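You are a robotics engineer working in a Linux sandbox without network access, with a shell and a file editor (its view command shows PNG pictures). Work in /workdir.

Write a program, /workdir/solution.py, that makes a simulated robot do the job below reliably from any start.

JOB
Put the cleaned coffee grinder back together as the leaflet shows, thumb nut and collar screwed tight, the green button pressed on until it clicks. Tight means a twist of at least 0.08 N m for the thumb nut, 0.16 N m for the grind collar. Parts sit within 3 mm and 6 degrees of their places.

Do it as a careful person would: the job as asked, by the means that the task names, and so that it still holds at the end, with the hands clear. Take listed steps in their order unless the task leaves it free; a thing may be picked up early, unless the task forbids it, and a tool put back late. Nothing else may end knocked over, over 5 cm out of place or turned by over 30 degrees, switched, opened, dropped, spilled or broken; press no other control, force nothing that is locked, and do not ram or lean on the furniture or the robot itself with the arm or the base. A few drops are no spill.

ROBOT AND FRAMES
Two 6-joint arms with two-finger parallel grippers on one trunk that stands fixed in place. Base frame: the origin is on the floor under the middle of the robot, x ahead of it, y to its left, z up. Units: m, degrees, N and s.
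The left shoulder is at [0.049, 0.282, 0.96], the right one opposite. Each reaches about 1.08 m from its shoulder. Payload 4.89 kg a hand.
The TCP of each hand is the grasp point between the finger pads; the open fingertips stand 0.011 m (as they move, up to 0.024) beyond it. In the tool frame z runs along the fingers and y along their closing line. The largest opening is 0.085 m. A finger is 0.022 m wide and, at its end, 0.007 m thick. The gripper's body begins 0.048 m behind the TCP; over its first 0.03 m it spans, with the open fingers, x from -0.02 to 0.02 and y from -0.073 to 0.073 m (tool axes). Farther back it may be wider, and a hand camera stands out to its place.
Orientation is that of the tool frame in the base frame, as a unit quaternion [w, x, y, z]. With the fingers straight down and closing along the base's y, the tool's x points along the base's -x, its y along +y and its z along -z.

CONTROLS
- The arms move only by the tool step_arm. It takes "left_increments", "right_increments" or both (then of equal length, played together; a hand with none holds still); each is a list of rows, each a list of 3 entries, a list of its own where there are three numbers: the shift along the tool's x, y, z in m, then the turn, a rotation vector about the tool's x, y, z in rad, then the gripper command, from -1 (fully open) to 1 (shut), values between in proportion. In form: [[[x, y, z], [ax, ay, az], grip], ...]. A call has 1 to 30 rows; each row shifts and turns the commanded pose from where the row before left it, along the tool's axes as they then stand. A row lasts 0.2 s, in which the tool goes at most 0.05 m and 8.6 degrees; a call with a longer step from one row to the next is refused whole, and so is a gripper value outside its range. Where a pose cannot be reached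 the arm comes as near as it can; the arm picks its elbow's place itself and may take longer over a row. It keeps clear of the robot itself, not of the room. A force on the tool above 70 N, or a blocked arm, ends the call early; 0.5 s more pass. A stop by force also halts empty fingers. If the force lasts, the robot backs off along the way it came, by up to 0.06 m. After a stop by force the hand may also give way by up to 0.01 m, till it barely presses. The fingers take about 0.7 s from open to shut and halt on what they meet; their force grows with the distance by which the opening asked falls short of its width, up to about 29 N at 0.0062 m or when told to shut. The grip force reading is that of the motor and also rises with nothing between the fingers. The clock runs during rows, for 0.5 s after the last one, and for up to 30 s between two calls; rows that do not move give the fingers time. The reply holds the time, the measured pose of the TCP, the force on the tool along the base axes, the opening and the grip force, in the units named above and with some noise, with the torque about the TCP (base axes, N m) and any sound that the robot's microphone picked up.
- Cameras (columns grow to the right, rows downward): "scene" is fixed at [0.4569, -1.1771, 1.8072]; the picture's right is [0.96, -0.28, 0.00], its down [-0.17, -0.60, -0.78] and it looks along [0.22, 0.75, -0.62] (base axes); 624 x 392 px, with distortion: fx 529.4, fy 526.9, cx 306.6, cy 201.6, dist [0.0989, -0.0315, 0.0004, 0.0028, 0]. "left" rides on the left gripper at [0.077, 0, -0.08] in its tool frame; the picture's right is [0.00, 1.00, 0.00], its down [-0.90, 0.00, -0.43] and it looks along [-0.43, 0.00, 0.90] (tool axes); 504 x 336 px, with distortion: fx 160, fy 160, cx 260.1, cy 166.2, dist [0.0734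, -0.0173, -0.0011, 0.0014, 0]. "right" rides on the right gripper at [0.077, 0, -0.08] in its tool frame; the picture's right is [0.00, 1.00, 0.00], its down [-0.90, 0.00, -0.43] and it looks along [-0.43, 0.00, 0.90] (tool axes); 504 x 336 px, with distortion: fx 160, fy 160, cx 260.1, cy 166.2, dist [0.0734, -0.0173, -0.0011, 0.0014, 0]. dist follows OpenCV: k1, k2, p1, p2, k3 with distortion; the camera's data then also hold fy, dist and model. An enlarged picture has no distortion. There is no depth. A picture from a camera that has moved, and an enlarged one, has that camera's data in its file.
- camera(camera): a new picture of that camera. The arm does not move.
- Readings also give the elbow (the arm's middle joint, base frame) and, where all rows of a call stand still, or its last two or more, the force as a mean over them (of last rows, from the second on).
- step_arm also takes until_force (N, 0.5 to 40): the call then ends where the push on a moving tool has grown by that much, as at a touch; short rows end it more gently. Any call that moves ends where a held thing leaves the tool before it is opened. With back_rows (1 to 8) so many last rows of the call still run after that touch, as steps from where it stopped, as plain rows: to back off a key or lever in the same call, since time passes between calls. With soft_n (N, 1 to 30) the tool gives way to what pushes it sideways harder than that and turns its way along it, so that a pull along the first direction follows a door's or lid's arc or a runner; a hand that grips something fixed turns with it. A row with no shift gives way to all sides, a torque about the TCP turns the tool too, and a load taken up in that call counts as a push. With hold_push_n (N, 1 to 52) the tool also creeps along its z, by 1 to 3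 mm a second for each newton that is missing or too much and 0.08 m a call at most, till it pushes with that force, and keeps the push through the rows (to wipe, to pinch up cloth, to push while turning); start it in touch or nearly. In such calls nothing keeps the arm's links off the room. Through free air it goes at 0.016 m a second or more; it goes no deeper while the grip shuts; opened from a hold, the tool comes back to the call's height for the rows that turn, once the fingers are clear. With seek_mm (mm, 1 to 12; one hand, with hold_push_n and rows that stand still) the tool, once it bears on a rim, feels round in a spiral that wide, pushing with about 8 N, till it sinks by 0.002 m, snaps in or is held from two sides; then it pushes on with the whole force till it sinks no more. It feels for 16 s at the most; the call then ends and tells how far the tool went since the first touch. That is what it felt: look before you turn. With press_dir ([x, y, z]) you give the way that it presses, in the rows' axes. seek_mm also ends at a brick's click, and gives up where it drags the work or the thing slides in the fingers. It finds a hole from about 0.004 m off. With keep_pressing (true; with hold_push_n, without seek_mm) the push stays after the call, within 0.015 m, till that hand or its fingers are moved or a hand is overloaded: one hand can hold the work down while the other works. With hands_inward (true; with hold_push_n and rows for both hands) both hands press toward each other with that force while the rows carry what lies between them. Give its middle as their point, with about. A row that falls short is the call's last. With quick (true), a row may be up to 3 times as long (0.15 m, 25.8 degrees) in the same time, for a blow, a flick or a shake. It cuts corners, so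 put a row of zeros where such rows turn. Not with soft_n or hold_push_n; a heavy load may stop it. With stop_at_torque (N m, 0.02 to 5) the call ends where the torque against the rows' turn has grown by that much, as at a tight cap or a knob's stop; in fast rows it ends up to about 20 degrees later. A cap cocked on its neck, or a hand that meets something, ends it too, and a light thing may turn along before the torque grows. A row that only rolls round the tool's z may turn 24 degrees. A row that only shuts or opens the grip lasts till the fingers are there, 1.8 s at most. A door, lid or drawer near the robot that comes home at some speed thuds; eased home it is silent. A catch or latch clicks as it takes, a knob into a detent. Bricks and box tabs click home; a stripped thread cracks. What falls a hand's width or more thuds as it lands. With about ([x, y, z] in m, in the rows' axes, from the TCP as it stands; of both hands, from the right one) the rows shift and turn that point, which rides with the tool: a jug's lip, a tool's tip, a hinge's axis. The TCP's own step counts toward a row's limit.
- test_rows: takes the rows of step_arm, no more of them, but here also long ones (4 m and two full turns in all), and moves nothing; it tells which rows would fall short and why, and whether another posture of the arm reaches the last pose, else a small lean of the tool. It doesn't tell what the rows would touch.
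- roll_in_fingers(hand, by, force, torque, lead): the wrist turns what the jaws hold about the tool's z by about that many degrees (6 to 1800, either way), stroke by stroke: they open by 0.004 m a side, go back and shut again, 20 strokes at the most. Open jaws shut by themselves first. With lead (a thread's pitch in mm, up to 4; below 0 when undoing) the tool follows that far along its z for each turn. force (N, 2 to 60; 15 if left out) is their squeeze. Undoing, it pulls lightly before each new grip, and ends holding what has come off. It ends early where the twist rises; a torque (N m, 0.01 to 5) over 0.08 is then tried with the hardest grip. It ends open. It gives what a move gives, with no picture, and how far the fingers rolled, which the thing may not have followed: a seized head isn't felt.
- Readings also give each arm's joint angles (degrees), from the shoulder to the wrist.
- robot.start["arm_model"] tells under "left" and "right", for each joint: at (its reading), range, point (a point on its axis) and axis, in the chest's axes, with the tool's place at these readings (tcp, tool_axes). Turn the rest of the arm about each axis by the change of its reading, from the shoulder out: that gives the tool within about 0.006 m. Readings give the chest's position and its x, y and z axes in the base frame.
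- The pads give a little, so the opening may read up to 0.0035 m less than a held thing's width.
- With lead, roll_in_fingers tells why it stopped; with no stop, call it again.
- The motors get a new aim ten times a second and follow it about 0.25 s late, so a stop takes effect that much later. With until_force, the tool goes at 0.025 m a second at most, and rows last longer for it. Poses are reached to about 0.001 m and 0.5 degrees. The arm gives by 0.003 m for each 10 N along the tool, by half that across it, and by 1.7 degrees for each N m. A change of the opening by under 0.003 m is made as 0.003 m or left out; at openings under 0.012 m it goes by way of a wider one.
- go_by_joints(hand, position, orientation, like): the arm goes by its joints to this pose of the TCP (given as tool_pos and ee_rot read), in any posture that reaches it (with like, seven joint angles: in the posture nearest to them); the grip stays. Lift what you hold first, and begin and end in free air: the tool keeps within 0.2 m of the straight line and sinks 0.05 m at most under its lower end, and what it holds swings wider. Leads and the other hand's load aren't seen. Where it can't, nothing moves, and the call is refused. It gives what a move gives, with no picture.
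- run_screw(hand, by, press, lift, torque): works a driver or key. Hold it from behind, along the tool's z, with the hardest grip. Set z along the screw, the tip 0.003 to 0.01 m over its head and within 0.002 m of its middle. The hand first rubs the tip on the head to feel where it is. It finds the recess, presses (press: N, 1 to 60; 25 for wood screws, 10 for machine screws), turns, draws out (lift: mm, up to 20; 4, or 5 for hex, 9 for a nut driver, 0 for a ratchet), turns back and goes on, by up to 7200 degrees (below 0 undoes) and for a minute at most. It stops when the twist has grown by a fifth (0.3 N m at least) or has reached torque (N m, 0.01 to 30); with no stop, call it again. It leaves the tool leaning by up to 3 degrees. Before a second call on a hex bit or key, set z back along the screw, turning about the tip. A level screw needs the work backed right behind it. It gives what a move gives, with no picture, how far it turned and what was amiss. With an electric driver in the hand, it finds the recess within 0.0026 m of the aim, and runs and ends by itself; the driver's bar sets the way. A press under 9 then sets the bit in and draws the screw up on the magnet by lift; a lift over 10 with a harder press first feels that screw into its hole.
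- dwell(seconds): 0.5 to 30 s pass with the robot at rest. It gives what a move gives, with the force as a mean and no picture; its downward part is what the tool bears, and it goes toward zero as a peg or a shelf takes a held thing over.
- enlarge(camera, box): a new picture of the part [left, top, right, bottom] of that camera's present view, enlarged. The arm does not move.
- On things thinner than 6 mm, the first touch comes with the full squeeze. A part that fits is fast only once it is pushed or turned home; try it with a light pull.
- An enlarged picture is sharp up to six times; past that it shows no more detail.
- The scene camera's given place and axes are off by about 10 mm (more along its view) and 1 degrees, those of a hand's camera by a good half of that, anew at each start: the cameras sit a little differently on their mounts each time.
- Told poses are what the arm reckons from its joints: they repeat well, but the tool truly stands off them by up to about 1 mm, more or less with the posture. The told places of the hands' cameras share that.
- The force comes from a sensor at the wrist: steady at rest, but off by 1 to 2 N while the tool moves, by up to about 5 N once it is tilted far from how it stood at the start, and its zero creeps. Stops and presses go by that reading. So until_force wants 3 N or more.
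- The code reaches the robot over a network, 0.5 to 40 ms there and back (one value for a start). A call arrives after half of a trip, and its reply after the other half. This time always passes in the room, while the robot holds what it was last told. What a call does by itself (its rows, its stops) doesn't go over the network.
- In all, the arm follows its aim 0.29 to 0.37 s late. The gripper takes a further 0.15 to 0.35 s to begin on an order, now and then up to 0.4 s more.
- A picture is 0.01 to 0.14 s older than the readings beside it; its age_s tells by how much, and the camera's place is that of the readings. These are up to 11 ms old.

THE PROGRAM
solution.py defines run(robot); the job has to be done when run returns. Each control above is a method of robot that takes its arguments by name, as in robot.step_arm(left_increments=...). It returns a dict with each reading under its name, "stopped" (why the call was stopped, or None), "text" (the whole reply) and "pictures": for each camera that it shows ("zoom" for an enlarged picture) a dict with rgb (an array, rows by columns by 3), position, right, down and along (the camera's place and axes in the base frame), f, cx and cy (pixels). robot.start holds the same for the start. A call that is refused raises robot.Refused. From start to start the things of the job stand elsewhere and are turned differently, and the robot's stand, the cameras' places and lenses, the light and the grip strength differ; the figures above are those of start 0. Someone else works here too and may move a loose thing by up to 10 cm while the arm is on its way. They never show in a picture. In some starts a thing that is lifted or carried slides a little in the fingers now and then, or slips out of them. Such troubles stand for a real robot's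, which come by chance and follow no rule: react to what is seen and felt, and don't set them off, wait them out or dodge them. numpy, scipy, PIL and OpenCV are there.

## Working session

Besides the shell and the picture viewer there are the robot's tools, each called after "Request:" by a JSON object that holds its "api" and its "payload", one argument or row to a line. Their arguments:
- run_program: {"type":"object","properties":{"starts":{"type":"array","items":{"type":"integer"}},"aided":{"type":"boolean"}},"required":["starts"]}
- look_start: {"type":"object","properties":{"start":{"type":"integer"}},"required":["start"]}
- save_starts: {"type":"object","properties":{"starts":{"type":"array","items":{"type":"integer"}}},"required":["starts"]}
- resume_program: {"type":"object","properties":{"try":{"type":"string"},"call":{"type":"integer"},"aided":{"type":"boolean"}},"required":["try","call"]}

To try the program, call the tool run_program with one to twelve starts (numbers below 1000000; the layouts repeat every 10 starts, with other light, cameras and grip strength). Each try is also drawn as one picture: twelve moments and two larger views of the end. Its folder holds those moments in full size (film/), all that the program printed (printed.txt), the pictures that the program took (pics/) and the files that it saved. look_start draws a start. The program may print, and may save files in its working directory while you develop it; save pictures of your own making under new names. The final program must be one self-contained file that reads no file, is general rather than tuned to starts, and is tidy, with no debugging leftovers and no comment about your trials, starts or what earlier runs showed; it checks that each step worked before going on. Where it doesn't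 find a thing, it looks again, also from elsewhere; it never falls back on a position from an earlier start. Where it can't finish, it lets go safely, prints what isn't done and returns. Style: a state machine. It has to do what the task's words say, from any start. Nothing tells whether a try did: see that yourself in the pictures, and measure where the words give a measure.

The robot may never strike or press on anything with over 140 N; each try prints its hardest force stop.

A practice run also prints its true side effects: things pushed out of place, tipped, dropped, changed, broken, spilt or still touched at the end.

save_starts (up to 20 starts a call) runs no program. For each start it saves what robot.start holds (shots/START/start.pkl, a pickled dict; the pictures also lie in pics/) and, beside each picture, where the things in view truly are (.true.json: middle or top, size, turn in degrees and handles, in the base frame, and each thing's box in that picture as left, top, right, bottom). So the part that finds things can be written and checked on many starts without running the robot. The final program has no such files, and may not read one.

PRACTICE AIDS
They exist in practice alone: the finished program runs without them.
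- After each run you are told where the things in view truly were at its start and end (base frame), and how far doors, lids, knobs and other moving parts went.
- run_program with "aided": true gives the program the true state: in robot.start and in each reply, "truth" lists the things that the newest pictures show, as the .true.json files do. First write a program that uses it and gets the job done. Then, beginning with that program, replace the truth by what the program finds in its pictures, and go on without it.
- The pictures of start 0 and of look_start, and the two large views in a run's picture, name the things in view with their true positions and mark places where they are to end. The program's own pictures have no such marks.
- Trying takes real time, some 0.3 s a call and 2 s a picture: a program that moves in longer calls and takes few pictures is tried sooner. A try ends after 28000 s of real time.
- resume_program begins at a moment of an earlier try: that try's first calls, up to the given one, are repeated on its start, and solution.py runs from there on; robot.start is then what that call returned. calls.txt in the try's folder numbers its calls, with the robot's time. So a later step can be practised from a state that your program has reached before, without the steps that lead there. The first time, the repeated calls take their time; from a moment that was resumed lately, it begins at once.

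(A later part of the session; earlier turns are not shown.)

```bash
cd /workdir && cat src/40_plan.py src/50_arm.py
```

```text
# ---------------------------------------------------------------- planning

RELAY_COST, SLIDE_COST, HOPELESS = 4.0, 3.0, 20.0
SLIDE_HOVER, CUP_SLIDE = 0.05, 30


def hand_spheres(opening):
    """Spheres (x, y, z, radius) in the tool frame: those of the fingertips and those of the rest."""
    half, tip = opening / MM / 2, fingertip_reach(opening) / MM
    tips = [(x, half + 3.5, tip - z, 3.5) for x in (-8, 0, 8) for z in (3.2, 12, 23, 34)]
    tips += [(0, half + 7, tip - z, 6.5) for z in (13, 24)]
    links = np.vstack([np.linspace((7, half + 8, tip - 38, 7), (7, half + 26, tip - 51, 7), 3),
                       np.linspace((5, half + 26, tip - 51, 8), (5, 55 + half / 6, -64 - half / 1.85, 9), 4)[1:],
                       np.linspace((14, half + 7, tip - 44, 6), (14, 13, -77, 6), 4)])
    rest = np.vstack([links, links * (-1, 1, 1, 1), (0, 20, -70, 21), (0, 12, -100, 31), (-44, 8, -88, 15), (-44, 8, -104, 15)])
    middle = [(82, 0, -91, 21), (58, 0, -108, 14)] + [(0, 0, -z, 41) for z in (122, 160, 200)]
    mirror = np.array([1, -1, 1, 1])
    return np.vstack([tips, tips * mirror]) * MM, np.vstack([rest, rest * mirror, middle]) * MM


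def stack(frames):
    return np.array([frame.p for frame in frames]), np.array([frame.R for frame in frames])


def tool_angles(frame):
    return Rotation.from_matrix(frame.R @ tool_axes(0, 0)).as_euler("ZYX", True)


def angle_change(a, b, about=0.0):
    """The change of the tool's angles between two frames, with the turn about the vertical nearest to `about`."""
    return wrap(tool_angles(b) - tool_angles(a) - (about, 0, 0)) + (about, 0, 0)


def blend(a, b, rows, change):
    shares = np.arange(1, rows + 1) / rows
    turns = Rotation.from_euler("ZYX", tool_angles(a) + np.outer(shares, change), True).as_matrix() @ tool_axes(0, 0)
    return [Frame(a.p + (b.p - a.p) * share, R) for share, R in zip(shares, turns)]


@dataclass
class Load:
    """A part in the fingers, with its frame in the tool frame."""
    part: Part
    frame: Frame

    def spheres(self):
        rings = [np.c_[radial(np.arange(0, 360, 30)) * (r1 - 2) + UP * z, np.full(12, 2)]
                 for _, r1, z0, z1 in self.part.tubes for z in (z0 + 2, z1 - 2)]
        spheres = np.vstack(rings) * MM
        return np.c_[self.frame.out(spheres[:, :3]), spheres[:, 3]]


def grasp_frame(grip, lean):
    """The tool frame in the frame of the part that it holds."""
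    axes, tip = tool_axes(0, lean), fingertip_reach(grip.width * MM)
    contact = axes @ (np.clip(0.4 * lean, -6, 6) * MM * (not grip.offset), 0, tip)
    corner = axes @ (np.sign(lean) * 11 * MM, 0, tip)
    return Frame(np.array([-contact[0], grip.offset * MM, grip.height * MM - corner[2]]), axes)


def grasps(part, leans):
    """The ways to hold a part that keep the rest of the hand off it: grip, lean and tool frame."""
    for grip, lean in itertools.product(part.grips, leans):
        grasp, spheres = grasp_frame(grip, lean), hand_spheres(grip.width * MM)[1]
        if (part.solid(grasp.inverse()).distance(spheres[:, :3]) > spheres[:, 3]).all():
            yield grip, lean, grasp


def spins(frame, angles):
    return [frame @ Frame(R=R) for R in turn("z", angles)]


@dataclass
class Station:
    """Where a part is taken or put: its frame there and its shifts on the way in, the last one first."""
    frame: Frame
    track: list
    taking: bool = False
    keyed: bool = False


@dataclass
class Room:
    """Where things stand, as far as it is known."""
    grinder: Frame
    leaflet: Frame = None
    wall: Frame = None
    loose: dict = field(default_factory=dict)
    fitted: tuple = ()

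    @property
    def counter(self):
        return self.grinder.p[2]

    def seat(self, part):
        return self.grinder @ Frame(np.array(part.seat) * MM)

    def seat_station(self, part, grip):
        clear = max(part.entry + 12, part.height / MM - grip.height + 12)
        track = [(0, 0, grip.release), (0, 0, (grip.release + clear) / 2), (0, 0, clear)]
        if part is CUP:
            track += [(CUP_SLIDE, 0, 0), (CUP_SLIDE, 0, 18)]
        return Station(self.seat(part), np.array(track) @ self.grinder.R.T * MM, keyed=part is RING)

    def at_step(self, part):
        """The room as it will be when it is this part's turn."""
        before = LEAFLET_ORDER[:LEAFLET_ORDER.index(part)]
        return replace(self, fitted=before, loose={p: frame for p, frame in self.loose.items() if p not in before})

    def solids(self, without=None):
        solids = [Solid(self.grinder, GRINDER_BOXES, () if without is CHAMBER else GRINDER_TUBES)]
        solids += [part.solid(self.seat(part)) for part in self.fitted if part is not without]
        solids += [Solid(frame, tubes=part.tubes, margin=4 * MM) for part, frame in self.loose.items() if part is not without]
        if self.leaflet:
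            solids.append(leaflet_solid(self.leaflet))
        return solids

    def clearance(self, points, solids):
        gap = points[..., 2] - self.counter
        if self.wall:
            gap = np.minimum(gap, -self.wall.into(points)[..., 0] - 5 * MM)
        for solid in solids:
            near = np.linalg.norm(points - solid.frame.p, axis=-1) < solid.size + 0.1
            gap[near] = np.minimum(gap[near], solid.distance(points[near]))
        return gap

    def inset(self, points):
        """How far points lie behind the counter's front edge."""
        return self.wall.into(points)[..., 0] + COUNTER_DEPTH

    def free_spots(self, part):
        """Bare places on the counter, the roomy ones between the arms first."""
        spots = grid(np.arange(0.6, 0.92, 0.04), self.grinder.p[1] + span(0.4, 0.04), [self.counter])
        flat = np.min([solid.distance(spots) for solid in self.solids(part)], 0) - part.radius
        merit = np.minimum(flat, 0.07) - 0.1 * np.abs(spots[:, 1]) - 0.1 * spots[:, 0]
        return [Frame(spots[i]) for i in np.argsort(-merit) if flat[i] > 0.025 and self.inset(spots[i]) > 0.07]

    def can_slide_grinder(self, goal):
        rim = grid(np.linspace(-60, 140, 11), span(70, 17.5), [14]) * MM
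        points = np.vstack([frame.out(rim) for frame in slide(self.grinder, goal, 6)])
        others = [solid.distance(points).min() for solid in self.solids()[1 + len(self.fitted):]]
        return (min(others, default=1) > 0.012 and self.wall.into(points)[:, 0].max() < -0.02
                and self.inset(goal.out(rim)).min() > 0.02)


def slide(a, b, steps):
    return [Frame(a.p + (b.p - a.p) * share, turn("z", wrap(b.yaw - a.yaw) * share) @ a.R)
            for share in np.arange(1, steps + 1) / steps]


def loose_station(part, grip, frame, taking):
    clear = part.height - grip.height * MM + 0.025
    return Station(frame, np.outer([0 if taking else 3 * MM, clear / 2, clear], UP), taking)


class Planner:
    """Judges tool poses for one arm and finds ways between them."""

    def __init__(self, arm, room, without=None):
        self.kinematics, self.room, self.solids = arm.kinematics, room, room.solids(without)

    def costs(self, p, R, opening, load=None):
        """A cost for each tool pose: 0 with room and reach to spare, infinite where it cannot be taken."""
        spare, _, roll, (centre, knuckle, forearm_end, elbow) = self.kinematics.solve(p, R)
        cost = 3 * ramp(spare, 0.04, 0.008) ** 2 + ramp(np.abs(roll), 160, 173)
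        cost[(spare < 0.008) | (np.abs(roll) > 173)] = np.inf
        alive = np.isfinite(cost)
        tips, rest = hand_spheres(opening)
        groups = [(tips, -0.001, 0.0), (rest, 0.002, 0.014)] + ([(load.spheres(), 0.005, 0.015)] if load else [])
        groups = [(p[alive, None] + spheres[:, :3] @ R[alive].swapaxes(1, 2), spheres[:, 3], least, ample)
                  for spheres, least, ample in groups]
        arm = np.stack([centre, knuckle, *np.linspace(forearm_end, elbow, 6)], 1)[alive]
        for points, radii, least, ample in groups + [(arm, 0.06, 0.005, 0.03)]:
            gap = (self.room.clearance(points, self.solids) - radii).min(1)
            cost[alive] += np.where(gap < least, np.inf, 2 * ramp(gap, ample, least) ** 2)
        return cost

    def station_costs(self, station, grip, grasp):
        """For each spin of the part, the worst cost of the tool's poses along the station's track."""
        p, R = stack([frame @ grasp for frame in spins(station.frame, SPINS)])
        worst = np.zeros(len(p))
        for shift in station.track:
            alive = np.isfinite(worst)
            if alive.any():
                cost = self.costs(p[alive] + shift, R[alive], grip.wide if station.taking else grip.slack)
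                worst[alive] = np.maximum(worst[alive], cost)
        return worst

    def yaw_change(self, a, b):
        """The turn about the vertical from one pose to another that the wrist's roll allows."""
        _, pan, roll, _ = self.kinematics.solve(*stack([a, b]))
        return np.diff(pan + roll)[0]

    def leg(self, a, b):
        """Frames one row apart from one pose to another."""
        change = angle_change(a, b, self.yaw_change(a, b))
        rows = int(max(np.linalg.norm(b.p - a.p) / TRAVEL_STEP, np.linalg.norm(change) / TURN_STEP)) + 1
        return blend(a, b, rows, change)

    def route(self, start, goal, opening, load=None):
        """The shortest free way that rises and draws back as far as needed, or None."""
        limit = min(self.costs(*stack([start, goal]), opening, load).max() + 1, 9)
        detours = itertools.product((0, 0.02, 0.04, 0.07, 0.1, 0.14, 0.18, 0.22), *[(0, 0.06, 0.13, 0.22)] * 2)
        for rise, *backs in sorted(detours, key=sum):
            level = max(start.p[2], goal.p[2], min(start.p[2], goal.p[2]) + 2 * rise) if rise else 0
            vias = [end.shifted(unit((self.kinematics.base - end.p) * (1, 1, 0)) * back + UP * max(0, level - end.p[2]))
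                    for end, back in zip((start, goal), backs)]
            corners = [start, *vias, goal]
            way = [frame for a, b in zip(corners, corners[1:]) if a is vias[0] or np.linalg.norm(a.p - b.p) > MM
                   for frame in self.leg(a, b)]
            halfway = [Frame((a.p + b.p) / 2, b.R) for a, b in zip(way, way[1:])]
            if self.costs(*stack(way + halfway), opening, load).max() <= limit:
                return way
        return None


def awkwardness(grip, lean):
    return grip.cost + ((lean + 3) / 25) ** 2


@dataclass
class Move:
    """Which arm takes a part, how it holds it, and the spot where it sets it down if not on its seat."""
    cost: float
    arm: "Arm" = None
    grip: Grip = None
    grasp: Frame = None
    spot: Frame = None


def cheapest(options):
    return min(options, key=lambda option: option.cost)


def direct_move(room, arms, part, source, spot=None):
    best = Move(np.inf)
    for (grip, lean, grasp), arm in itertools.product(grasps(part, LEANS), arms):
        if awkwardness(grip, lean) < best.cost:
            planner = Planner(arm, room, part)
            target = loose_station(part, grip, spot, False) if spot else room.seat_station(part, grip)
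            take = planner.station_costs(loose_station(part, grip, source, True), grip, grasp)
            put = planner.station_costs(target, grip, grasp)
            swing = np.abs(wrap(source.yaw + SPINS[:, None] - target.frame.yaw - SPINS)) / 600
            if target.keyed:
                swing[(SPINS[:, None] - SPINS) % 180 != 0] = np.inf
            cost = take + (put + swing).min(1) + awkwardness(grip, lean)
            best = cheapest([best, Move(cost.min(), arm, grip, Frame(R=turn("z", SPINS[cost.argmin()])) @ grasp, spot)])
    return best


def plan_move(room, arms, part):
    """The best move to the part's seat, or to a spot on the counter from which the seat is easier to reach."""
    best = direct_move(room, arms, part, room.loose[part])
    for spot in room.free_spots(part)[:12:2] if best.cost > RELAY_COST else ():
        first = direct_move(room, arms, part, room.loose[part], spot)
        first.cost += RELAY_COST + direct_move(room, arms, part, spot).cost
        best = cheapest([best, first])
    return best


def hardship(room, arms, part, taking):
    """The cost of the easiest way to take a part, or to seat it."""
    best, room = HOPELESS, room.at_step(part)
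    for (grip, lean, grasp), arm in itertools.product(grasps(part, LEANS), arms):
        if awkwardness(grip, lean) < best - 0.2:
            station = loose_station(part, grip, room.loose[part], True) if taking else room.seat_station(part, grip)
            best = min(best, awkwardness(grip, lean) + Planner(arm, room, part).station_costs(station, grip, grasp).min())
    return best


def plan_slide(room, arms):
    """A move of the grinder by its chamber that is worth its while, where the hands have too little room."""
    steps = [(part, True) for part in room.loose] + [(part, False) for part in (BUTTON, CUP, GUARD, LID)]
    costs = {step: hardship(room, arms, *step) for step in steps}
    steps.sort(key=lambda step: -costs[step])
    best = Move(sum(costs.values()) - SLIDE_COST)
    if costs[steps[0]] < SLIDE_COST:
        return best
    middle, shifts = room.grinder.out((0.02, 0, 0)), radial(np.arange(0, 360, 45))
    for angle, shift in itertools.product((0, -22, 22, -45, 45), np.vstack([0 * UP, 0.035 * shifts, 0.07 * shifts])):
        goal = room.grinder.swung(middle, angle).shifted(shift)
        cost = (angle / 25) ** 2 + (np.linalg.norm(shift) / 0.04) ** 2 if room.can_slide_grinder(goal) else np.inf
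        for step in steps:
            if cost < best.cost:
                cost += hardship(replace(room, grinder=goal), arms, *step)
        for (grip, lean, grasp), arm, spin in itertools.product(grasps(CHAMBER, LEANS), arms, (-90, 90)):
            if cost + awkwardness(grip, lean) / 2 < best.cost:
                grasp = Frame(R=turn("z", spin)) @ grasp
                worst = max(Planner(arm, replace(room, grinder=frame), CHAMBER).costs(
                    *stack([frame @ grasp, (frame @ grasp).shifted(SLIDE_HOVER * UP)]), grip.wide).max()
                    for frame in (room.grinder, goal))
                best = cheapest([best, Move(cost + (awkwardness(grip, lean) + worst) / 2, arm, grip, grasp, goal)])
    return best


def plan_stroke(room, arms, part):
    """An arm, rather the first, and its tool frames, a row apart, for a long clockwise stroke round a screwed part."""
    best, station = (np.inf, None, None), Station(room.seat(part).shifted(1.5 * MM * UP), np.outer([0, 0.035], UP))
    for (grip, lean, grasp), arm in itertools.product(grasps(part, LEANS), arms):
        costs = Planner(arm, room, part).station_costs(station, grip, grasp)
        for rows in (24, 18, 14, 10, 6):
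            windows = (np.arange(len(SPINS))[:, None] - np.arange(rows + 1)) % len(SPINS)
            cost = costs[windows].max(1) + awkwardness(grip, lean) + 30 / rows + 0.5 * arms.index(arm)
            if cost.min() < best[0]:
                best = cost.min(), arm, [frame @ grasp for frame in spins(station.frame, SPINS[windows[cost.argmin()]])]
    return best[1:]


# ---------------------------------------------------------------- an arm with its hand and camera

CAMERA_MOUNT = Frame(np.array([0.077, 0.0, -0.08]), turn("y", -25.47) @ turn("z", 90))


class Arm:
    def __init__(self, robot, side):
        self.robot, self.side = robot, side
        self.outward = 1 if side == "left" else -1
        self.reply = robot.start
        self.kinematics = Kinematics(robot.start["arm_model"][side], np.array(robot.start["chest position"]))
        self.lens = robot.start["pictures"][side]
        self.mount = CAMERA_MOUNT
        self.grip = -1.0
        self.sounds = ""

    def read(self, name):
        return np.array(self.reply[f"{self.side}_{name}"], float)

    @property
    def pose(self):
        return Frame(self.read("tool_pos"), Rotation.from_quat(np.roll(self.read("ee_rot"), -1)).as_matrix())

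    @property
    def opening(self):
        return float(self.read("grip_width"))

    @property
    def force(self):
        return self.read("mean force" if f"{self.side}_mean force" in self.reply else "wrist_force")

    def follow(self, frames, rest=0, **options):
        """Takes the tool through the frames, one a row, then rests some rows. Returns why it stopped, if it did."""
        rows = [[a.into(b.p).tolist(), Rotation.from_matrix(a.R.T @ b.R).as_rotvec().tolist(), self.grip]
                for a, b in zip([self.pose, *frames], frames)]
        rows += [[[0.0] * 3, [0.0] * 3, self.grip]] * rest
        for first in range(0, len(rows), 30):
            self.reply = self.robot.step_arm(**{f"{self.side}_increments": rows[first:first + 30]}, **options)
            self.sounds += str(self.reply.get("heard", ""))
            if self.reply["stopped"]:
                break
        return self.reply["stopped"]

    def go(self, goal, step=0.02, **options):
        change = angle_change(self.pose, goal)
        rows = int(max(np.linalg.norm(goal.p - self.pose.p) / step, np.linalg.norm(change) / TURN_STEP)) + 1
        return self.follow(blend(self.pose, goal, rows, change), **options)

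    def shift(self, by, step=0.02, **options):
        return self.go(self.pose.shifted(by), step, **options)

    def settle(self, goal):
        """Goes to a pose in free air and corrects what it misses by."""
        for _ in range(3):
            self.go(goal, 0.006, rest=1)
            if np.linalg.norm((goal.p - self.pose.p)[:2]) < 0.2 * MM:
                break

    def bear_down(self, force):
        """Adds to a downward push. The arm gives twice as much along the tool as across it."""
        along = self.pose.R[:, 2]
        return self.shift(-(UP + along * along[2]) * force * 0.15 * MM, 1 * MM, rest=3)

    def twist(self, centre, readings=1):
        """The torque on the tool about the vertical through a point."""
        values = []
        for _ in range(readings):
            self.follow([], rest=2)
            values.append((self.read("wrist_torque") + np.cross(self.pose.p - centre, self.force))[2])
        return np.mean(values)

    def set_fingers(self, opening):
        self.grip = float(np.clip(1 - 2 * opening / FULL_OPENING, -1, 1))
        self.follow([], rest=3)

    def zoom(self, point, radius):
        """An enlarged picture of a ball round the point."""
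        lens = View(self.lens, self.pose @ self.mount)
        half = lens.size / 2 * np.clip(2 * radius * lens.pixels_per_metre(point) / lens.size[1], 1 / 6, 1)
        middle = np.clip(lens.project(point), half, lens.size - half)
        box = np.clip(np.r_[middle - half, middle + half], 0, np.tile(lens.size, 2))
        return self.robot.enlarge(camera=self.side, box=box.tolist())["pictures"]["zoom"]

    def look(self, point=None, radius=None, blockers=()):
        """A view from the hand's camera: the whole of it, or enlarged round a point."""
        picture = self.zoom(point, radius) if radius else self.robot.camera(camera=self.side)["pictures"][self.side]
        tool = Frame(self.pose.p, told_camera(picture).R @ CAMERA_MOUNT.R.T)
        return View(picture, tool @ self.mount, [hand_solid(tool, self.opening), *blockers])

    def calibrate(self):
        """Measures how the camera sits on the open hand. Returns whether that worked."""
        pictures = [self.zoom(self.pose.out([0, side * 0.046, -0.01]), 0.027) for side in (-1, 1)]
        self.mount, quality = calibrate_on_fingers(pictures, CAMERA_MOUNT, self.opening)
        return quality > 0.7
```

```bash
cd /workdir && cat src/60_job.py dev/rec.py dev/build.sh dev/resume.py dev/pics.py dev/lib.py dev/t_plan.py
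```

```text
# ---------------------------------------------------------------- the job

class State(Enum):
    SURVEY = auto()
    MAKE_ROOM = auto()
    PLAN = auto()
    SEARCH = auto()
    APPROACH = auto()
    GRASP = auto()
    CARRY = auto()
    ALIGN = auto()
    SET_DOWN = auto()
    SLIDE_IN = auto()
    SEAT = auto()
    PRESS = auto()
    RELEASE = auto()
    SCREW = auto()
    CHECK = auto()
    FINISH = auto()
    GIVE_UP = auto()
    DONE = auto()


class Trouble(Exception):
    """A step did not go as planned."""


class Assembly:
    """The state machine. Each state is the method of its name, which returns the next state."""

    def __init__(self, robot):
        self.robot = robot
        self.arms = [Arm(robot, "left"), Arm(robot, "right")]
        self.room = self.part = self.move = self.load = self.target = None
        self.visits = Counter()

    @property
    def arm(self):
        return self.move.arm

    def run(self, state=State.SURVEY):
        while state is not State.DONE:
            self.visits[state, self.part] += 1
            if self.visits[state, self.part] > 8:
                state = State.GIVE_UP
            state = getattr(self, state.name.lower())()

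    def travel(self, arm, goal, load=None):
        way = Planner(arm, self.room).route(arm.pose, goal, arm.opening, load)
        if way is None:
            raise Trouble("there is no free way for the arm")
        return arm.follow(way, rest=2)

    def park(self, keep=None):
        for arm in self.arms:
            goal = Frame(np.array([0.48, 0.5 * arm.outward, 1.2]), tool_axes(15 * arm.outward, 0))
            if arm is not keep and np.linalg.norm(goal.p - arm.pose.p) > 0.02:
                self.travel(arm, goal)

    def survey(self):
        near = spot_red_housing([View(p, told_camera(p)) for p in self.robot.start["pictures"].values()], COUNTER_HEIGHT)
        for arm in self.arms:
            arm.go(Frame(np.array([0.72, near[1] + 0.28 * arm.outward, 1.19]), tool_axes(0, 15)), TRAVEL_STEP, rest=2)
            print("calibrated", arm.calibrate())  #D
        grinder, quality = find_grinder([arm.look(near + 0.1 * UP, 0.17) for arm in self.arms], near)
        print("grinder", grinder.p, grinder.yaw, quality)  #D
        self.room = room = Room(grinder)
        wide = [arm.look(blockers=room.solids()) for arm in self.arms]
        room.leaflet = find_leaflet(wide, grinder)
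        for view in wide:
            view.blockers[1:] = room.solids()
        room.wall = find_wall(wide, grinder)
        tiles = [arm.look(np.array([x, arm.pose.p[1] + y, room.counter]), 0.16, room.solids())
                 for arm in self.arms for x in (0.66, 0.93) for y in (-0.17, 0.17)]
        places = grid(np.arange(0.45, 1.15, 2 * MM), grinder.p[1] + span(0.75, 2 * MM), [room.counter])
        room.loose = find_parts(tiles, LEAFLET_ORDER, places)
        print("missing", [p.name for p in LEAFLET_ORDER if p not in room.loose])  #D
        return State.MAKE_ROOM

    def make_room(self):
        room, move = self.room, plan_slide(self.room, self.arms)
        if move.arm:
            arm = move.arm
            print(" slide", arm.side, (move.spot.p - room.grinder.p) / MM, wrap(move.spot.yaw - room.grinder.yaw), move.cost)  #D
            self.park(arm)
            arm.set_fingers(move.grip.wide)
            self.travel(arm, (room.grinder @ move.grasp).shifted(SLIDE_HOVER * UP))
            self.see_grinder(arm)
            arm.go(room.grinder @ move.grasp, 0.005, rest=1, until_force=6)
            arm.set_fingers(0)
            arm.follow([frame @ move.grasp for frame in slide(room.grinder, move.spot, 24)], rest=2)
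            print(" slid", arm.force, (arm.pose.p - (move.spot @ move.grasp).p) / MM)  #D
            arm.set_fingers(move.grip.wide)
            arm.shift(SLIDE_HOVER * UP, 0.01, rest=2)
            room.grinder = move.spot
            self.see_grinder(arm)
        return State.PLAN

    def plan(self):
        room = self.room
        if room.fitted == LEAFLET_ORDER:
            return State.FINISH
        self.part = LEAFLET_ORDER[len(room.fitted)]
        if self.part not in room.loose:
            return State.SEARCH
        self.move = plan_move(room, self.arms, self.part)
        if not self.move.arm:
            raise Trouble("no hand can take it to its seat")
        print("====", self.part.name, self.arm.side, tool_angles(room.loose[self.part] @ self.move.grasp), round(self.move.cost, 2), self.move.spot and self.move.spot.p)  #D
        return State.APPROACH

    def search(self):
        for arm in self.arms:
            arm.look()
        return State.GIVE_UP

    def approach(self):
        arm, part, move, room = self.arm, self.part, self.move, self.room
        before = room.loose[part]
        self.park(arm)
        arm.set_fingers(move.grip.wide)
        self.travel(arm, (before @ move.grasp).shifted(loose_station(part, move.grip, before, True).track[-1]))
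        for radius, reach in ((1.3 * part.radius + 0.02, 0.016), (0.15, 0.13)):
            view = arm.look(before.p + UP * part.height / 2, radius, room.solids(part))
            others = {other: frame for other, frame in room.loose.items() if other is not part}
            found = find_parts([view], [part], before.p + level_shifts(reach, 2 * MM), others)
            if found:
                break
        else:
            del room.loose[part]
            return State.SEARCH
        frame, quality = fit_edges([view], part.edges, Frame(found[part].p, before.R), (5, 5, 0.5, 0, 0, 0))
        room.loose[part] = frame = turn_to_tabs(view, frame) if part is RING else frame
        print(" seen", (frame.p - before.p) / MM, round(quality, 2), round(wrap(frame.yaw - before.yaw), 1))  #D
        moved = np.linalg.norm(frame.p - before.p) > 6 * MM or abs(wrap(frame.yaw - before.yaw)) > 4
        return State.PLAN if moved else State.GRASP

    def grasp(self):
        arm, part, move = self.arm, self.part, self.move
        frame = self.room.loose[part]
        goal, hover = frame @ move.grasp, loose_station(part, move.grip, frame, True).track[-1]
        arm.go(goal.shifted(hover - 0.018 * UP), rest=1)
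        arm.go(goal, 0.005, rest=1, until_force=6)
        arm.set_fingers(move.grip.width * MM if part is GASKET else 0)
        print(" width", arm.opening, arm.force, (arm.pose.p - goal.p) / MM)  #D
        if abs(arm.opening - move.grip.width * MM) > 3.5 * MM:
            arm.set_fingers(move.grip.wide)
            arm.shift(hover, 0.01)
            return State.PLAN
        self.load = Load(part, arm.pose.inverse() @ frame)
        del self.room.loose[part]
        arm.shift(hover, 0.008)
        return State.CARRY

    def station(self):
        part, move = self.part, self.move
        return loose_station(part, move.grip, move.spot, False) if move.spot else self.room.seat_station(part, move.grip)

    def carry(self):
        arm, station, grasp = self.arm, self.station(), self.load.frame.inverse()
        planner = Planner(arm, self.room)
        costs = planner.station_costs(station, self.move.grip, grasp)
        targets = spins(station.frame, SPINS)
        costs += [abs(planner.yaw_change(arm.pose, target @ grasp)) / 600 for target in targets]
        if station.keyed:
            costs[SPINS % 180 != 0] = np.inf
        if not np.isfinite(costs.min()):
            raise Trouble("it cannot be put down as it is held")
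        self.target = targets[costs.argmin()]
        self.travel(arm, (self.target @ grasp).shifted(station.track[-1]), self.load)
        if abs(arm.opening - self.move.grip.width * MM) > 3.5 * MM:
            print(" LOST", arm.opening)  #D
            return State.SEARCH
        return State.ALIGN

    def see_load(self):
        arm, part = self.arm, self.part
        expected = arm.pose @ self.load.frame
        view = arm.look(expected.out(UP * part.height / 2), 1.3 * part.radius + 0.014)
        frame, quality = fit_edges([view], part.edges, expected, (3, 3, 3, 4, 4, 4), reaches=(12, 7, 4, 2.5, 2.5))
        print(" in hand", expected.into(frame.p) / MM, expected.R.T @ frame.R[:, 2] * 57.3, round(quality, 2))  #D
        if (expected.inverse() @ frame).tilt < 1.5:
            frame, quality = fit_edges([view], part.edges, Frame(frame.p, expected.R), (3, 3, 3, 0, 0, 0))
        print(" in hand", expected.into(frame.p) / MM, round(quality, 2))  #D
        self.load.frame = arm.pose.inverse() @ frame

    def see_grinder(self, arm):
        room = self.room
        blockers = [part.solid(room.seat(part)) for part in room.fitted]
        if self.load:
            blockers.append(self.part.solid(arm.pose @ self.load.frame))
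        views = [arm.look(room.grinder.out((0.02, 0, 0.12)), 0.12, blockers)]
        if self.part in (BUTTON, CUP):
            views.append(arm.look(room.seat(BUTTON).p, 0.04, blockers))
        else:
            views.append(arm.look(room.grinder.out((0, 0, 0.165)), 0.04, blockers))
        frame, _ = best_shift(views, grinder_edges, room.grinder, level_shifts(6 * MM, 0.5 * MM), 0.5 * MM)
        frame, quality = fit_edges(views, grinder_edges, frame, (3, 3, 0.5, 0, 0, 2))
        print(" grinder", (frame.p - room.grinder.p) / MM, round(frame.yaw - room.grinder.yaw, 2), round(quality, 2))  #D
        if quality > 0.5:
            room.grinder = frame

    def align(self):
        before = self.room.grinder
        self.see_load()
        if self.move.spot:
            return State.SET_DOWN
        self.see_grinder(self.arm)
        self.target = self.room.grinder @ before.inverse() @ self.target
        return State.SLIDE_IN if self.part is CUP else State.SEAT

    @property
    def goal(self):
        return self.target @ self.load.frame.inverse()

    @property
    def shortfall(self):
        """From the target to the held part, in the grinder's axes and in mm."""
        return ((self.arm.pose @ self.load.frame).p - self.target.p) @ self.room.grinder.R / MM

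    def set_down(self):
        arm = self.arm
        arm.go(self.goal.shifted(0.01 * UP), 0.006)
        arm.shift(-0.016 * UP, 0.002, until_force=4)
        self.room.loose[self.part], self.load = self.target, None
        arm.set_fingers(self.move.grip.wide)
        arm.shift(self.station().track[-1], 0.01)
        return State.PLAN

    def slide_in(self):
        arm, front = self.arm, self.room.grinder.R[:, 0]
        arm.settle(self.goal.shifted((CUP_SLIDE * front + 9 * UP) * MM))
        arm.shift(-7 * MM * UP, 0.002, until_force=5)
        print(" low", self.shortfall)  #D
        arm.shift(-(CUP_SLIDE + 7) * MM * front, 0.0015, until_force=4)
        print(" in", self.shortfall)  #D
        arm.shift(2.8 * MM * front, rest=1)
        arm.shift(-6 * MM * UP, 0.001, until_force=4)
        print(" down", self.shortfall)  #D
        return State.RELEASE

    def seat(self):
        arm, part = self.arm, self.part
        rest = self.move.grip.release + part.turns * part.pitch + (part is BUTTON)
        arm.sounds = ""
        arm.settle(self.goal.shifted((part.entry + 3) * MM * UP))
        print(" over", self.shortfall)  #D
        for attempt in range(3):
            beyond = 0 if self.move.grip.release else 4
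            arm.shift((rest - beyond - self.shortfall[2]) * MM * UP, 0.002 + 0.002 * (part is GUARD), until_force=5)
            print(" down", self.shortfall, arm.force)  #D
            if self.shortfall[2] < rest + 2:
                return State.PRESS if part is BUTTON else State.RELEASE
            arm.follow([], rest=5, hold_push_n=6, seek_mm=3, press_dir=(-arm.pose.R[2]).tolist())
            print(" sought", self.shortfall, arm.force)  #D
        arm.go(self.goal.shifted(self.station().track[-1]), 0.005, rest=2)
        return State.ALIGN

    def press(self):
        arm = self.arm
        for _ in range(9):
            if "snap" in arm.sounds or "click" in arm.sounds:
                arm.bear_down(-arm.force[2])
                return State.RELEASE
            if arm.force[2] < 52:
                arm.bear_down(8)
                print(" press", self.shortfall, arm.force)  #D
        raise Trouble("it does not click")

    def release(self):
        arm = self.arm
        away = self.goal.shifted(self.station().track[2])
        self.load = None
        self.room.fitted += (self.part,)
        arm.set_fingers(self.move.grip.slack)
        arm.shift((away.p - arm.pose.p) * UP, 0.008, rest=2)
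        return State.SCREW if self.part.turns else State.CHECK

    def screw(self):
        part, room, slack = self.part, self.room, self.move.grip.slack
        arm, stroke = plan_stroke(room, sorted(self.arms, key=lambda arm: arm is not self.arm), part)
        self.move.arm, before = arm, room.grinder
        print(" stroke", arm.side, len(stroke), tool_angles(stroke[0]))  #D
        self.park(arm)
        arm.set_fingers(slack)
        self.travel(arm, stroke[0].shifted(0.035 * UP))
        self.see_grinder(arm)
        axis, stroke = room.grinder.p, [room.grinder @ before.inverse() @ frame for frame in stroke]
        arm.go(stroke[0], 0.005, until_force=6)
        turned, sweep = 0, (len(stroke) - 1) * TURN_STEP
        while turned < 360 * (part.turns + 3):
            arm.set_fingers(0)
            start = arm.pose
            stopped = arm.follow([start.swung(axis, -angle).shifted(-(0.5 + part.pitch * angle / 360) * MM * UP)
                                  for angle in np.arange(TURN_STEP, sweep + 1, TURN_STEP)], stop_at_torque=part.torque + 0.04)
            done = (tool_angles(start)[0] - tool_angles(arm.pose)[0] + 20) % 360 - 20
            turned += done
            print(" turned", round(turned), arm.force, arm.read("wrist_torque")[2], arm.opening, round((arm.pose.p[2] - start.p[2]) / MM, 1))  #D
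            arm.set_fingers(slack)
            arm.follow(stroke[int(np.clip(round(done / TURN_STEP), 0, len(stroke) - 1))::-1], rest=1)
            if stopped and self.tighten(axis):
                break
        arm.shift(0.035 * UP, 0.008, rest=2)
        return State.CHECK

    def tighten(self, axis):
        arm, enough = self.arm, 1.5 * self.part.torque + 0.08
        idle = arm.twist(axis, 4)
        arm.set_fingers(0)
        for _ in range(20):
            arm.follow([arm.pose.swung(axis, -1.5)])
            felt = arm.twist(axis) - idle
            print("  twist", round(felt, 3), round(tool_angles(arm.pose)[0], 1), arm.force)  #D
            tight = felt > enough and arm.twist(axis, 3) - idle > enough - 0.03
            if tight:
                break
        arm.set_fingers(self.move.grip.slack)
        return tight

    def check(self):
        part, room = self.part, self.room
        seat = room.seat(part)
        view = self.arm.look(seat.p + UP * part.height / 2, 1.3 * part.radius + 0.02, room.solids(part))
        frame, quality = fit_edges([view], part.edges, seat, (3, 3, 3, 4, 4, 0), reaches=(12, 7, 4, 2.5, 2.5))
        print(" sits", seat.into(frame.p) / MM, round(frame.tilt, 1), round(quality, 2))  #D
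        return State.PLAN

    def finish(self):
        self.park()
        return State.DONE

    def give_up(self):
        print("GIVE UP")
        return State.DONE


def run(robot):
    Assembly(robot).run()


# ================= dev recorder (not in the final program)
import pickle as _pk, base64 as _b64, zlib as _zl, traceback as _tb, dataclasses as _dc, enum as _en, time as _tm
np.set_printoptions(precision=2, suppress=True, linewidth=170)
_NAMES = {'green button': 'start button'}
class _Rec:
    def __init__(s, robot):
        s._r = robot; s.start = robot.start; s.Refused = robot.Refused; s.n = 0; s.log = []; s.truth = {}; s.state = ''; s.t = 0
        for t in robot.start.get('truth', []): s.truth[t['name']] = t
    def __getattr__(s, name):
        f = getattr(s._r, name)
        def call(**k):
            o = f(**k); s.n += 1; s.t = o.get('time_s', s.t)
            for t in o.get('truth') or []: s.truth[t['name']] = t
            e = {a: b for a, b in o.items() if a != 'pictures'}
            for p in (o.get('pictures') or {}).values(): s.pic = e['pic'] = dict(p, rgb=cv2.imencode('.png', p['rgb'])[1])
            s.log.append(dict(n=s.n, call=name, args=k, reply=e, state=s.state))
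            if o['stopped']: print(f'   [{s.n}] stop:', o['stopped'].split(';')[0].replace('the force on the tool changed by as much as was asked','touch').replace('stopped in ','')[:200])
            for l in o['text'].split('\n'):
                if name not in ('enlarge', 'camera') and l and not l.startswith(('left', 'right', 'time_s', 'chest', 'stopped in', 'stops so far')): print(f'   [{s.n}] >>', l[:300])
            return o
        return call
def _dump(o):
    if isinstance(o, Part): return ('#P', o.name)
    if isinstance(o, Arm): return ('#A', o.side)
    if isinstance(o, _Rec): return ('#R',)
    if isinstance(o, _en.Enum): return ('#E', o.name)
    if type(o).__name__ in globals() and hasattr(o, '__dict__') and not isinstance(o, dict): return ('#O', type(o).__name__, _dump(vars(o)))
    if isinstance(o, dict): return ('#D', type(o), [(_dump(a), _dump(b)) for a, b in o.items()])
    if isinstance(o, (list, set, tuple)): return ('#L', type(o), [_dump(a) for a in o])
    return o
def _load(o, job):
    if isinstance(o, tuple) and o and isinstance(o[0], str) and o[0][:1] == '#':
        if o[0] == '#P': return [p for p in LEAFLET_ORDER if p.name == o[1]][0]
        if o[0] == '#A': return job.arms[o[1] == 'right']
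        if o[0] == '#R': return job.robot
        if o[0] == '#E': return State[o[1]]
        if o[0] == '#D': return o[1]({_load(a, job): _load(b, job) for a, b in o[2]})
        if o[0] == '#L': return o[1](_load(a, job) for a in o[2])
        x = object.__new__(globals()[o[1]]); vars(x).update(_load(o[2], job)); return x
    return o
_RESUME = None
_STOP = None
_HOOK = None
def truth_of(job, part):
    t = job.robot.truth.get(_NAMES.get(part.name, part.name)); b = job.robot.truth.get('grinder body')
    if not t or not b: return ''
    R = turn('z', b['yaw'] - 90); G = Frame(np.r_[b['centre'][:2], .822] - .04 * R[:, 0], R)
    return f"truth xy {G.into(t['centre'])[:2] / MM} z {(np.array(t['foot_top_z']) - .822) / MM} tilt {t['tilt']} yaw {wrap(t['yaw'] - b['yaw']):.0f} body {b['centre'][:2]} {b['yaw']}"
def run(robot):
    global print
    import builtins, functools; logf = open('log.txt', 'w'); print = functools.partial(builtins.print, file=logf, flush=True)
    rec = _Rec(robot); saves = []; views = []
    state = None
    if _RESUME:
        start, state, data, arms, rec.n = _pk.loads(_zl.decompress(_b64.b64decode(_RESUME)))
        rec.start = start
    job = Assembly(rec)
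    if _RESUME:
        vars(job).update(_load(data, job))
        for arm, a in zip(job.arms, arms): vars(arm).update(_load(a, job))
    look = Arm.look
    def looking(arm, *a, **k):
        v = look(arm, *a, **k)
        views.append(dict(n=rec.n, pic=rec.pic, state=rec.state, side=arm.side, cam=(v.camera.p, v.camera.R), mount=(arm.mount.p, arm.mount.R), opening=arm.opening,
                          truth=dict(rec.truth), job=_dump({a: b for a, b in vars(job).items() if not callable(b)})))
        return v
    Arm.look = looking
    init = View.__init__
    def wrapped(name, f):
        def g():
            part = job.part.name if job.part else ''
            rec.state = f'{name}:{part}'
            saves.append((name, part, _dump({a: b for a, b in vars(job).items() if not callable(b)}),
                          [_dump({a: b for a, b in vars(arm).items() if a != 'lens' and b is not rec.start}) for arm in job.arms], rec.n))
            if _STOP and _STOP(name, part): return None
            print(f'[{rec.n}] {name}', end=' ')
            out = f()
            if name in ('check',): print('   ', truth_of(job, job.part))
            return out
        return g
    names = [s.name.lower() for s in State] if 'State' in globals() else 'survey plan approach grasp carry align seat release'.split()
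    for name in names:
        if hasattr(job, name): setattr(job, name, wrapped(name, getattr(job, name)))
    try:
        if _HOOK: _HOOK(job)
        elif state: job.run(State[state.upper()] if 'State' in globals() else state)
        else: job.run()
    except Exception as e: _tb.print_exc(file=logf); builtins.print('EXC', rec.state, repr(e))
    finally:
        Arm.look = look
        start = {k: v for k, v in rec.start.items() if k != 'truth'}
        start['pictures'] = {k: dict(v, rgb=np.zeros_like(v['rgb'])) for k, v in start['pictures'].items()}
        _pk.dump(dict(start=start, saves=saves, log=rec.log, views=views), open('rec.pkl', 'wb'))
        builtins.print('last', rec.state, 'calls', rec.n, 'time', rec.t, 'cpu', round(_tm.process_time()))
#!/bin/sh
# build.sh [extra files...]: solution.py = src/*.py + extras
cd /workdir; cat src/*.py "$@" > solution.py; python3 -m py_compile solution.py && wc -l solution.py
"""resume.py RUN STATE PART [extra.py...] : builds a solution that resumes at the last such state (or STATE = call number)"""
import sys,pickle,zlib,base64,subprocess,glob
run=glob.glob(f'/workdir/runs/{sys.argv[1]}*')[0];R=pickle.load(open(run+'/rec.pkl','rb'))
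S=[s for s in R['saves'] if s[0]==sys.argv[2] and (sys.argv[3] in s[1] or sys.argv[3]==str(s[4]))][0]
blob=base64.b64encode(zlib.compress(pickle.dumps((R['start'],S[0],S[2],S[3],S[4])))).decode()
open('/tmp/res.py','w').write(f'_RESUME="{blob}"\n')
subprocess.run(['/workdir/dev/build.sh','dev/rec.py','/tmp/res.py']+sys.argv[4:])
print('try',run.split('/')[-1],'call',S[4])
import sys,pickle,glob,re,os,cv2
sys.path.insert(0,'/workdir/dev');from mont import mont
run=glob.glob(f'/workdir/runs/{sys.argv[1]}*')[0];R=pickle.load(open(run+'/rec.pkl','rb'));F=[]
for v in R['views']:
    if re.search(sys.argv[2],v['state']+f"#{v['n']}#"):
        im=cv2.imdecode(v['pic']['rgb'],1)[:,:,::-1].copy();cv2.putText(im,f"{v['n']} {v['state']}",(3,18),0,.6,(0,255,255),1);F.append(im)
W=int(os.environ.get('W',336));print(len(F));mont(F[:30],'/tmp/m.png',min(len(F),1520//W),float(os.environ.get('G',.6)),(W,W*2//3))
import glob,sys,os,pickle,time
exec(''.join(open(f).read() for f in sorted(glob.glob('/workdir/src/*.py'))))
sys.path.insert(0,'/workdir/dev')
from mont import mont
np.set_printoptions(precision=2,suppress=True,linewidth=190)
NOM=Frame(np.array([.077,0,-.08]),Rotation.from_matrix(np.array([[0,1,0],[-.9028,0,-.43],[-.43,0,.9028]]).T).as_matrix())
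NAMES={'button':'start button','cup':'grounds cup','paddle':'paddle wheel','cone':'cone burr','nut':'thumb nut','ring':'ring burr','gasket':'gasket','collar':'grind collar','hopper':'bean hopper','guard':'finger guard','lid':'hopper lid'}
def draw(v,P,s=2,g=.6,col=(0,255,0)):
    a=(255*(np.clip(v.image[:,:,::-1],0,255)/255.)**g).astype(np.uint8);a=cv2.resize(a,None,fx=s,fy=s,interpolation=cv2.INTER_CUBIC)
    for u in v.project(P) if len(P) else []: cv2.circle(a,tuple(np.round((np.clip(u,-99,9999)+.5)*s-.5).astype(int).tolist()),1,col,-1)
    return a
def survey(s,tags=('tile',)):
    D,T,S=pickle.load(open(f'/workdir/keep/s{s}.pkl','rb'));M=pickle.load(open('/workdir/keep/mounts.pkl','rb'));V=[]
    for d in D:
        h=d[1]
        if d[0] in tags:
            tool=Frame(np.array(d[3][h+'_tool_pos']),told_camera(d[2]).R@NOM.R.T)
            v=View(d[2],tool@Frame(*M[s,h]),[hand_solid(tool,.085)]);v.hand=h;v.tag=d[0];V.append(v)
    tr={k:Frame(np.r_[T[n]['centre'][:2],.822],turn('z',T[n]['yaw'])) for k,n in NAMES.items()}
    b=T['grinder body'];R=turn('z',b['yaw']-90);tr['body']=Frame(np.r_[b['centre'][:2],.822]-.04*R[:,0],R)
    b=T['leaflet'];tr['leaflet']=Frame(np.r_[b['centre'][:2],.822],turn('z',b['yaw']-90))
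    return V,tr,S
def true_room(s):
    V,tr,S=survey(s,());room=Room(tr['body']);f=f'/workdir/keep/room{s}.pkl'
    if not os.path.exists(f):
        V=survey(s,('full',))[0];L=find_leaflet(V,room.grinder);pickle.dump((L.p,L.R),open(f,'wb'))
    room.leaflet=Frame(*pickle.load(open(f,'rb')));room.wall=Frame(*pickle.load(open(f'/workdir/keep/wall{s}.pkl','rb')))
    room.loose={p:Frame(tr[k].p,tr[k].R@turn('z',90)) for k,p in zip(NAMES,LEAFLET_ORDER)}
    return room,S
from lib import *
class Rb: pass
for s in map(int,sys.argv[1:]) if sys.argv[1:] else range(10):
    room,S=true_room(s);rb=Rb();rb.start=S;arms=[Arm(rb,'left'),Arm(rb,'right')];t=time.time()
    m=plan_slide(room,arms);out=[]
    if m.arm: out.append(f'SLIDE {m.arm.side} {tool_angles(m.grasp)[1]:.0f} {(m.spot.out((.04,0,0))-room.grinder.out((.04,0,0)))[:2]/MM} {wrap(m.spot.yaw-room.grinder.yaw):.0f} c={m.cost:.1f}');room.grinder=m.spot
    t1=time.time()
    for part in LEAFLET_ORDER:
        r=room.at_step(part);m=plan_move(r,arms,part)
        out.append(f"{part.name[:5]}:{m.arm.side[0]}{-tool_angles(m.grasp)[1]:.0f}({m.cost:.1f}){'R' if m.spot else ''}" if m.arm else part.name+':NONE')
        if part.turns: st=plan_stroke(r,m.arm,part);out.append(f'<{len(st)},{-tool_angles(st[0])[1]:.0f}>')
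    print(s,round(t1-t),round(time.time()-t1),*out)
```

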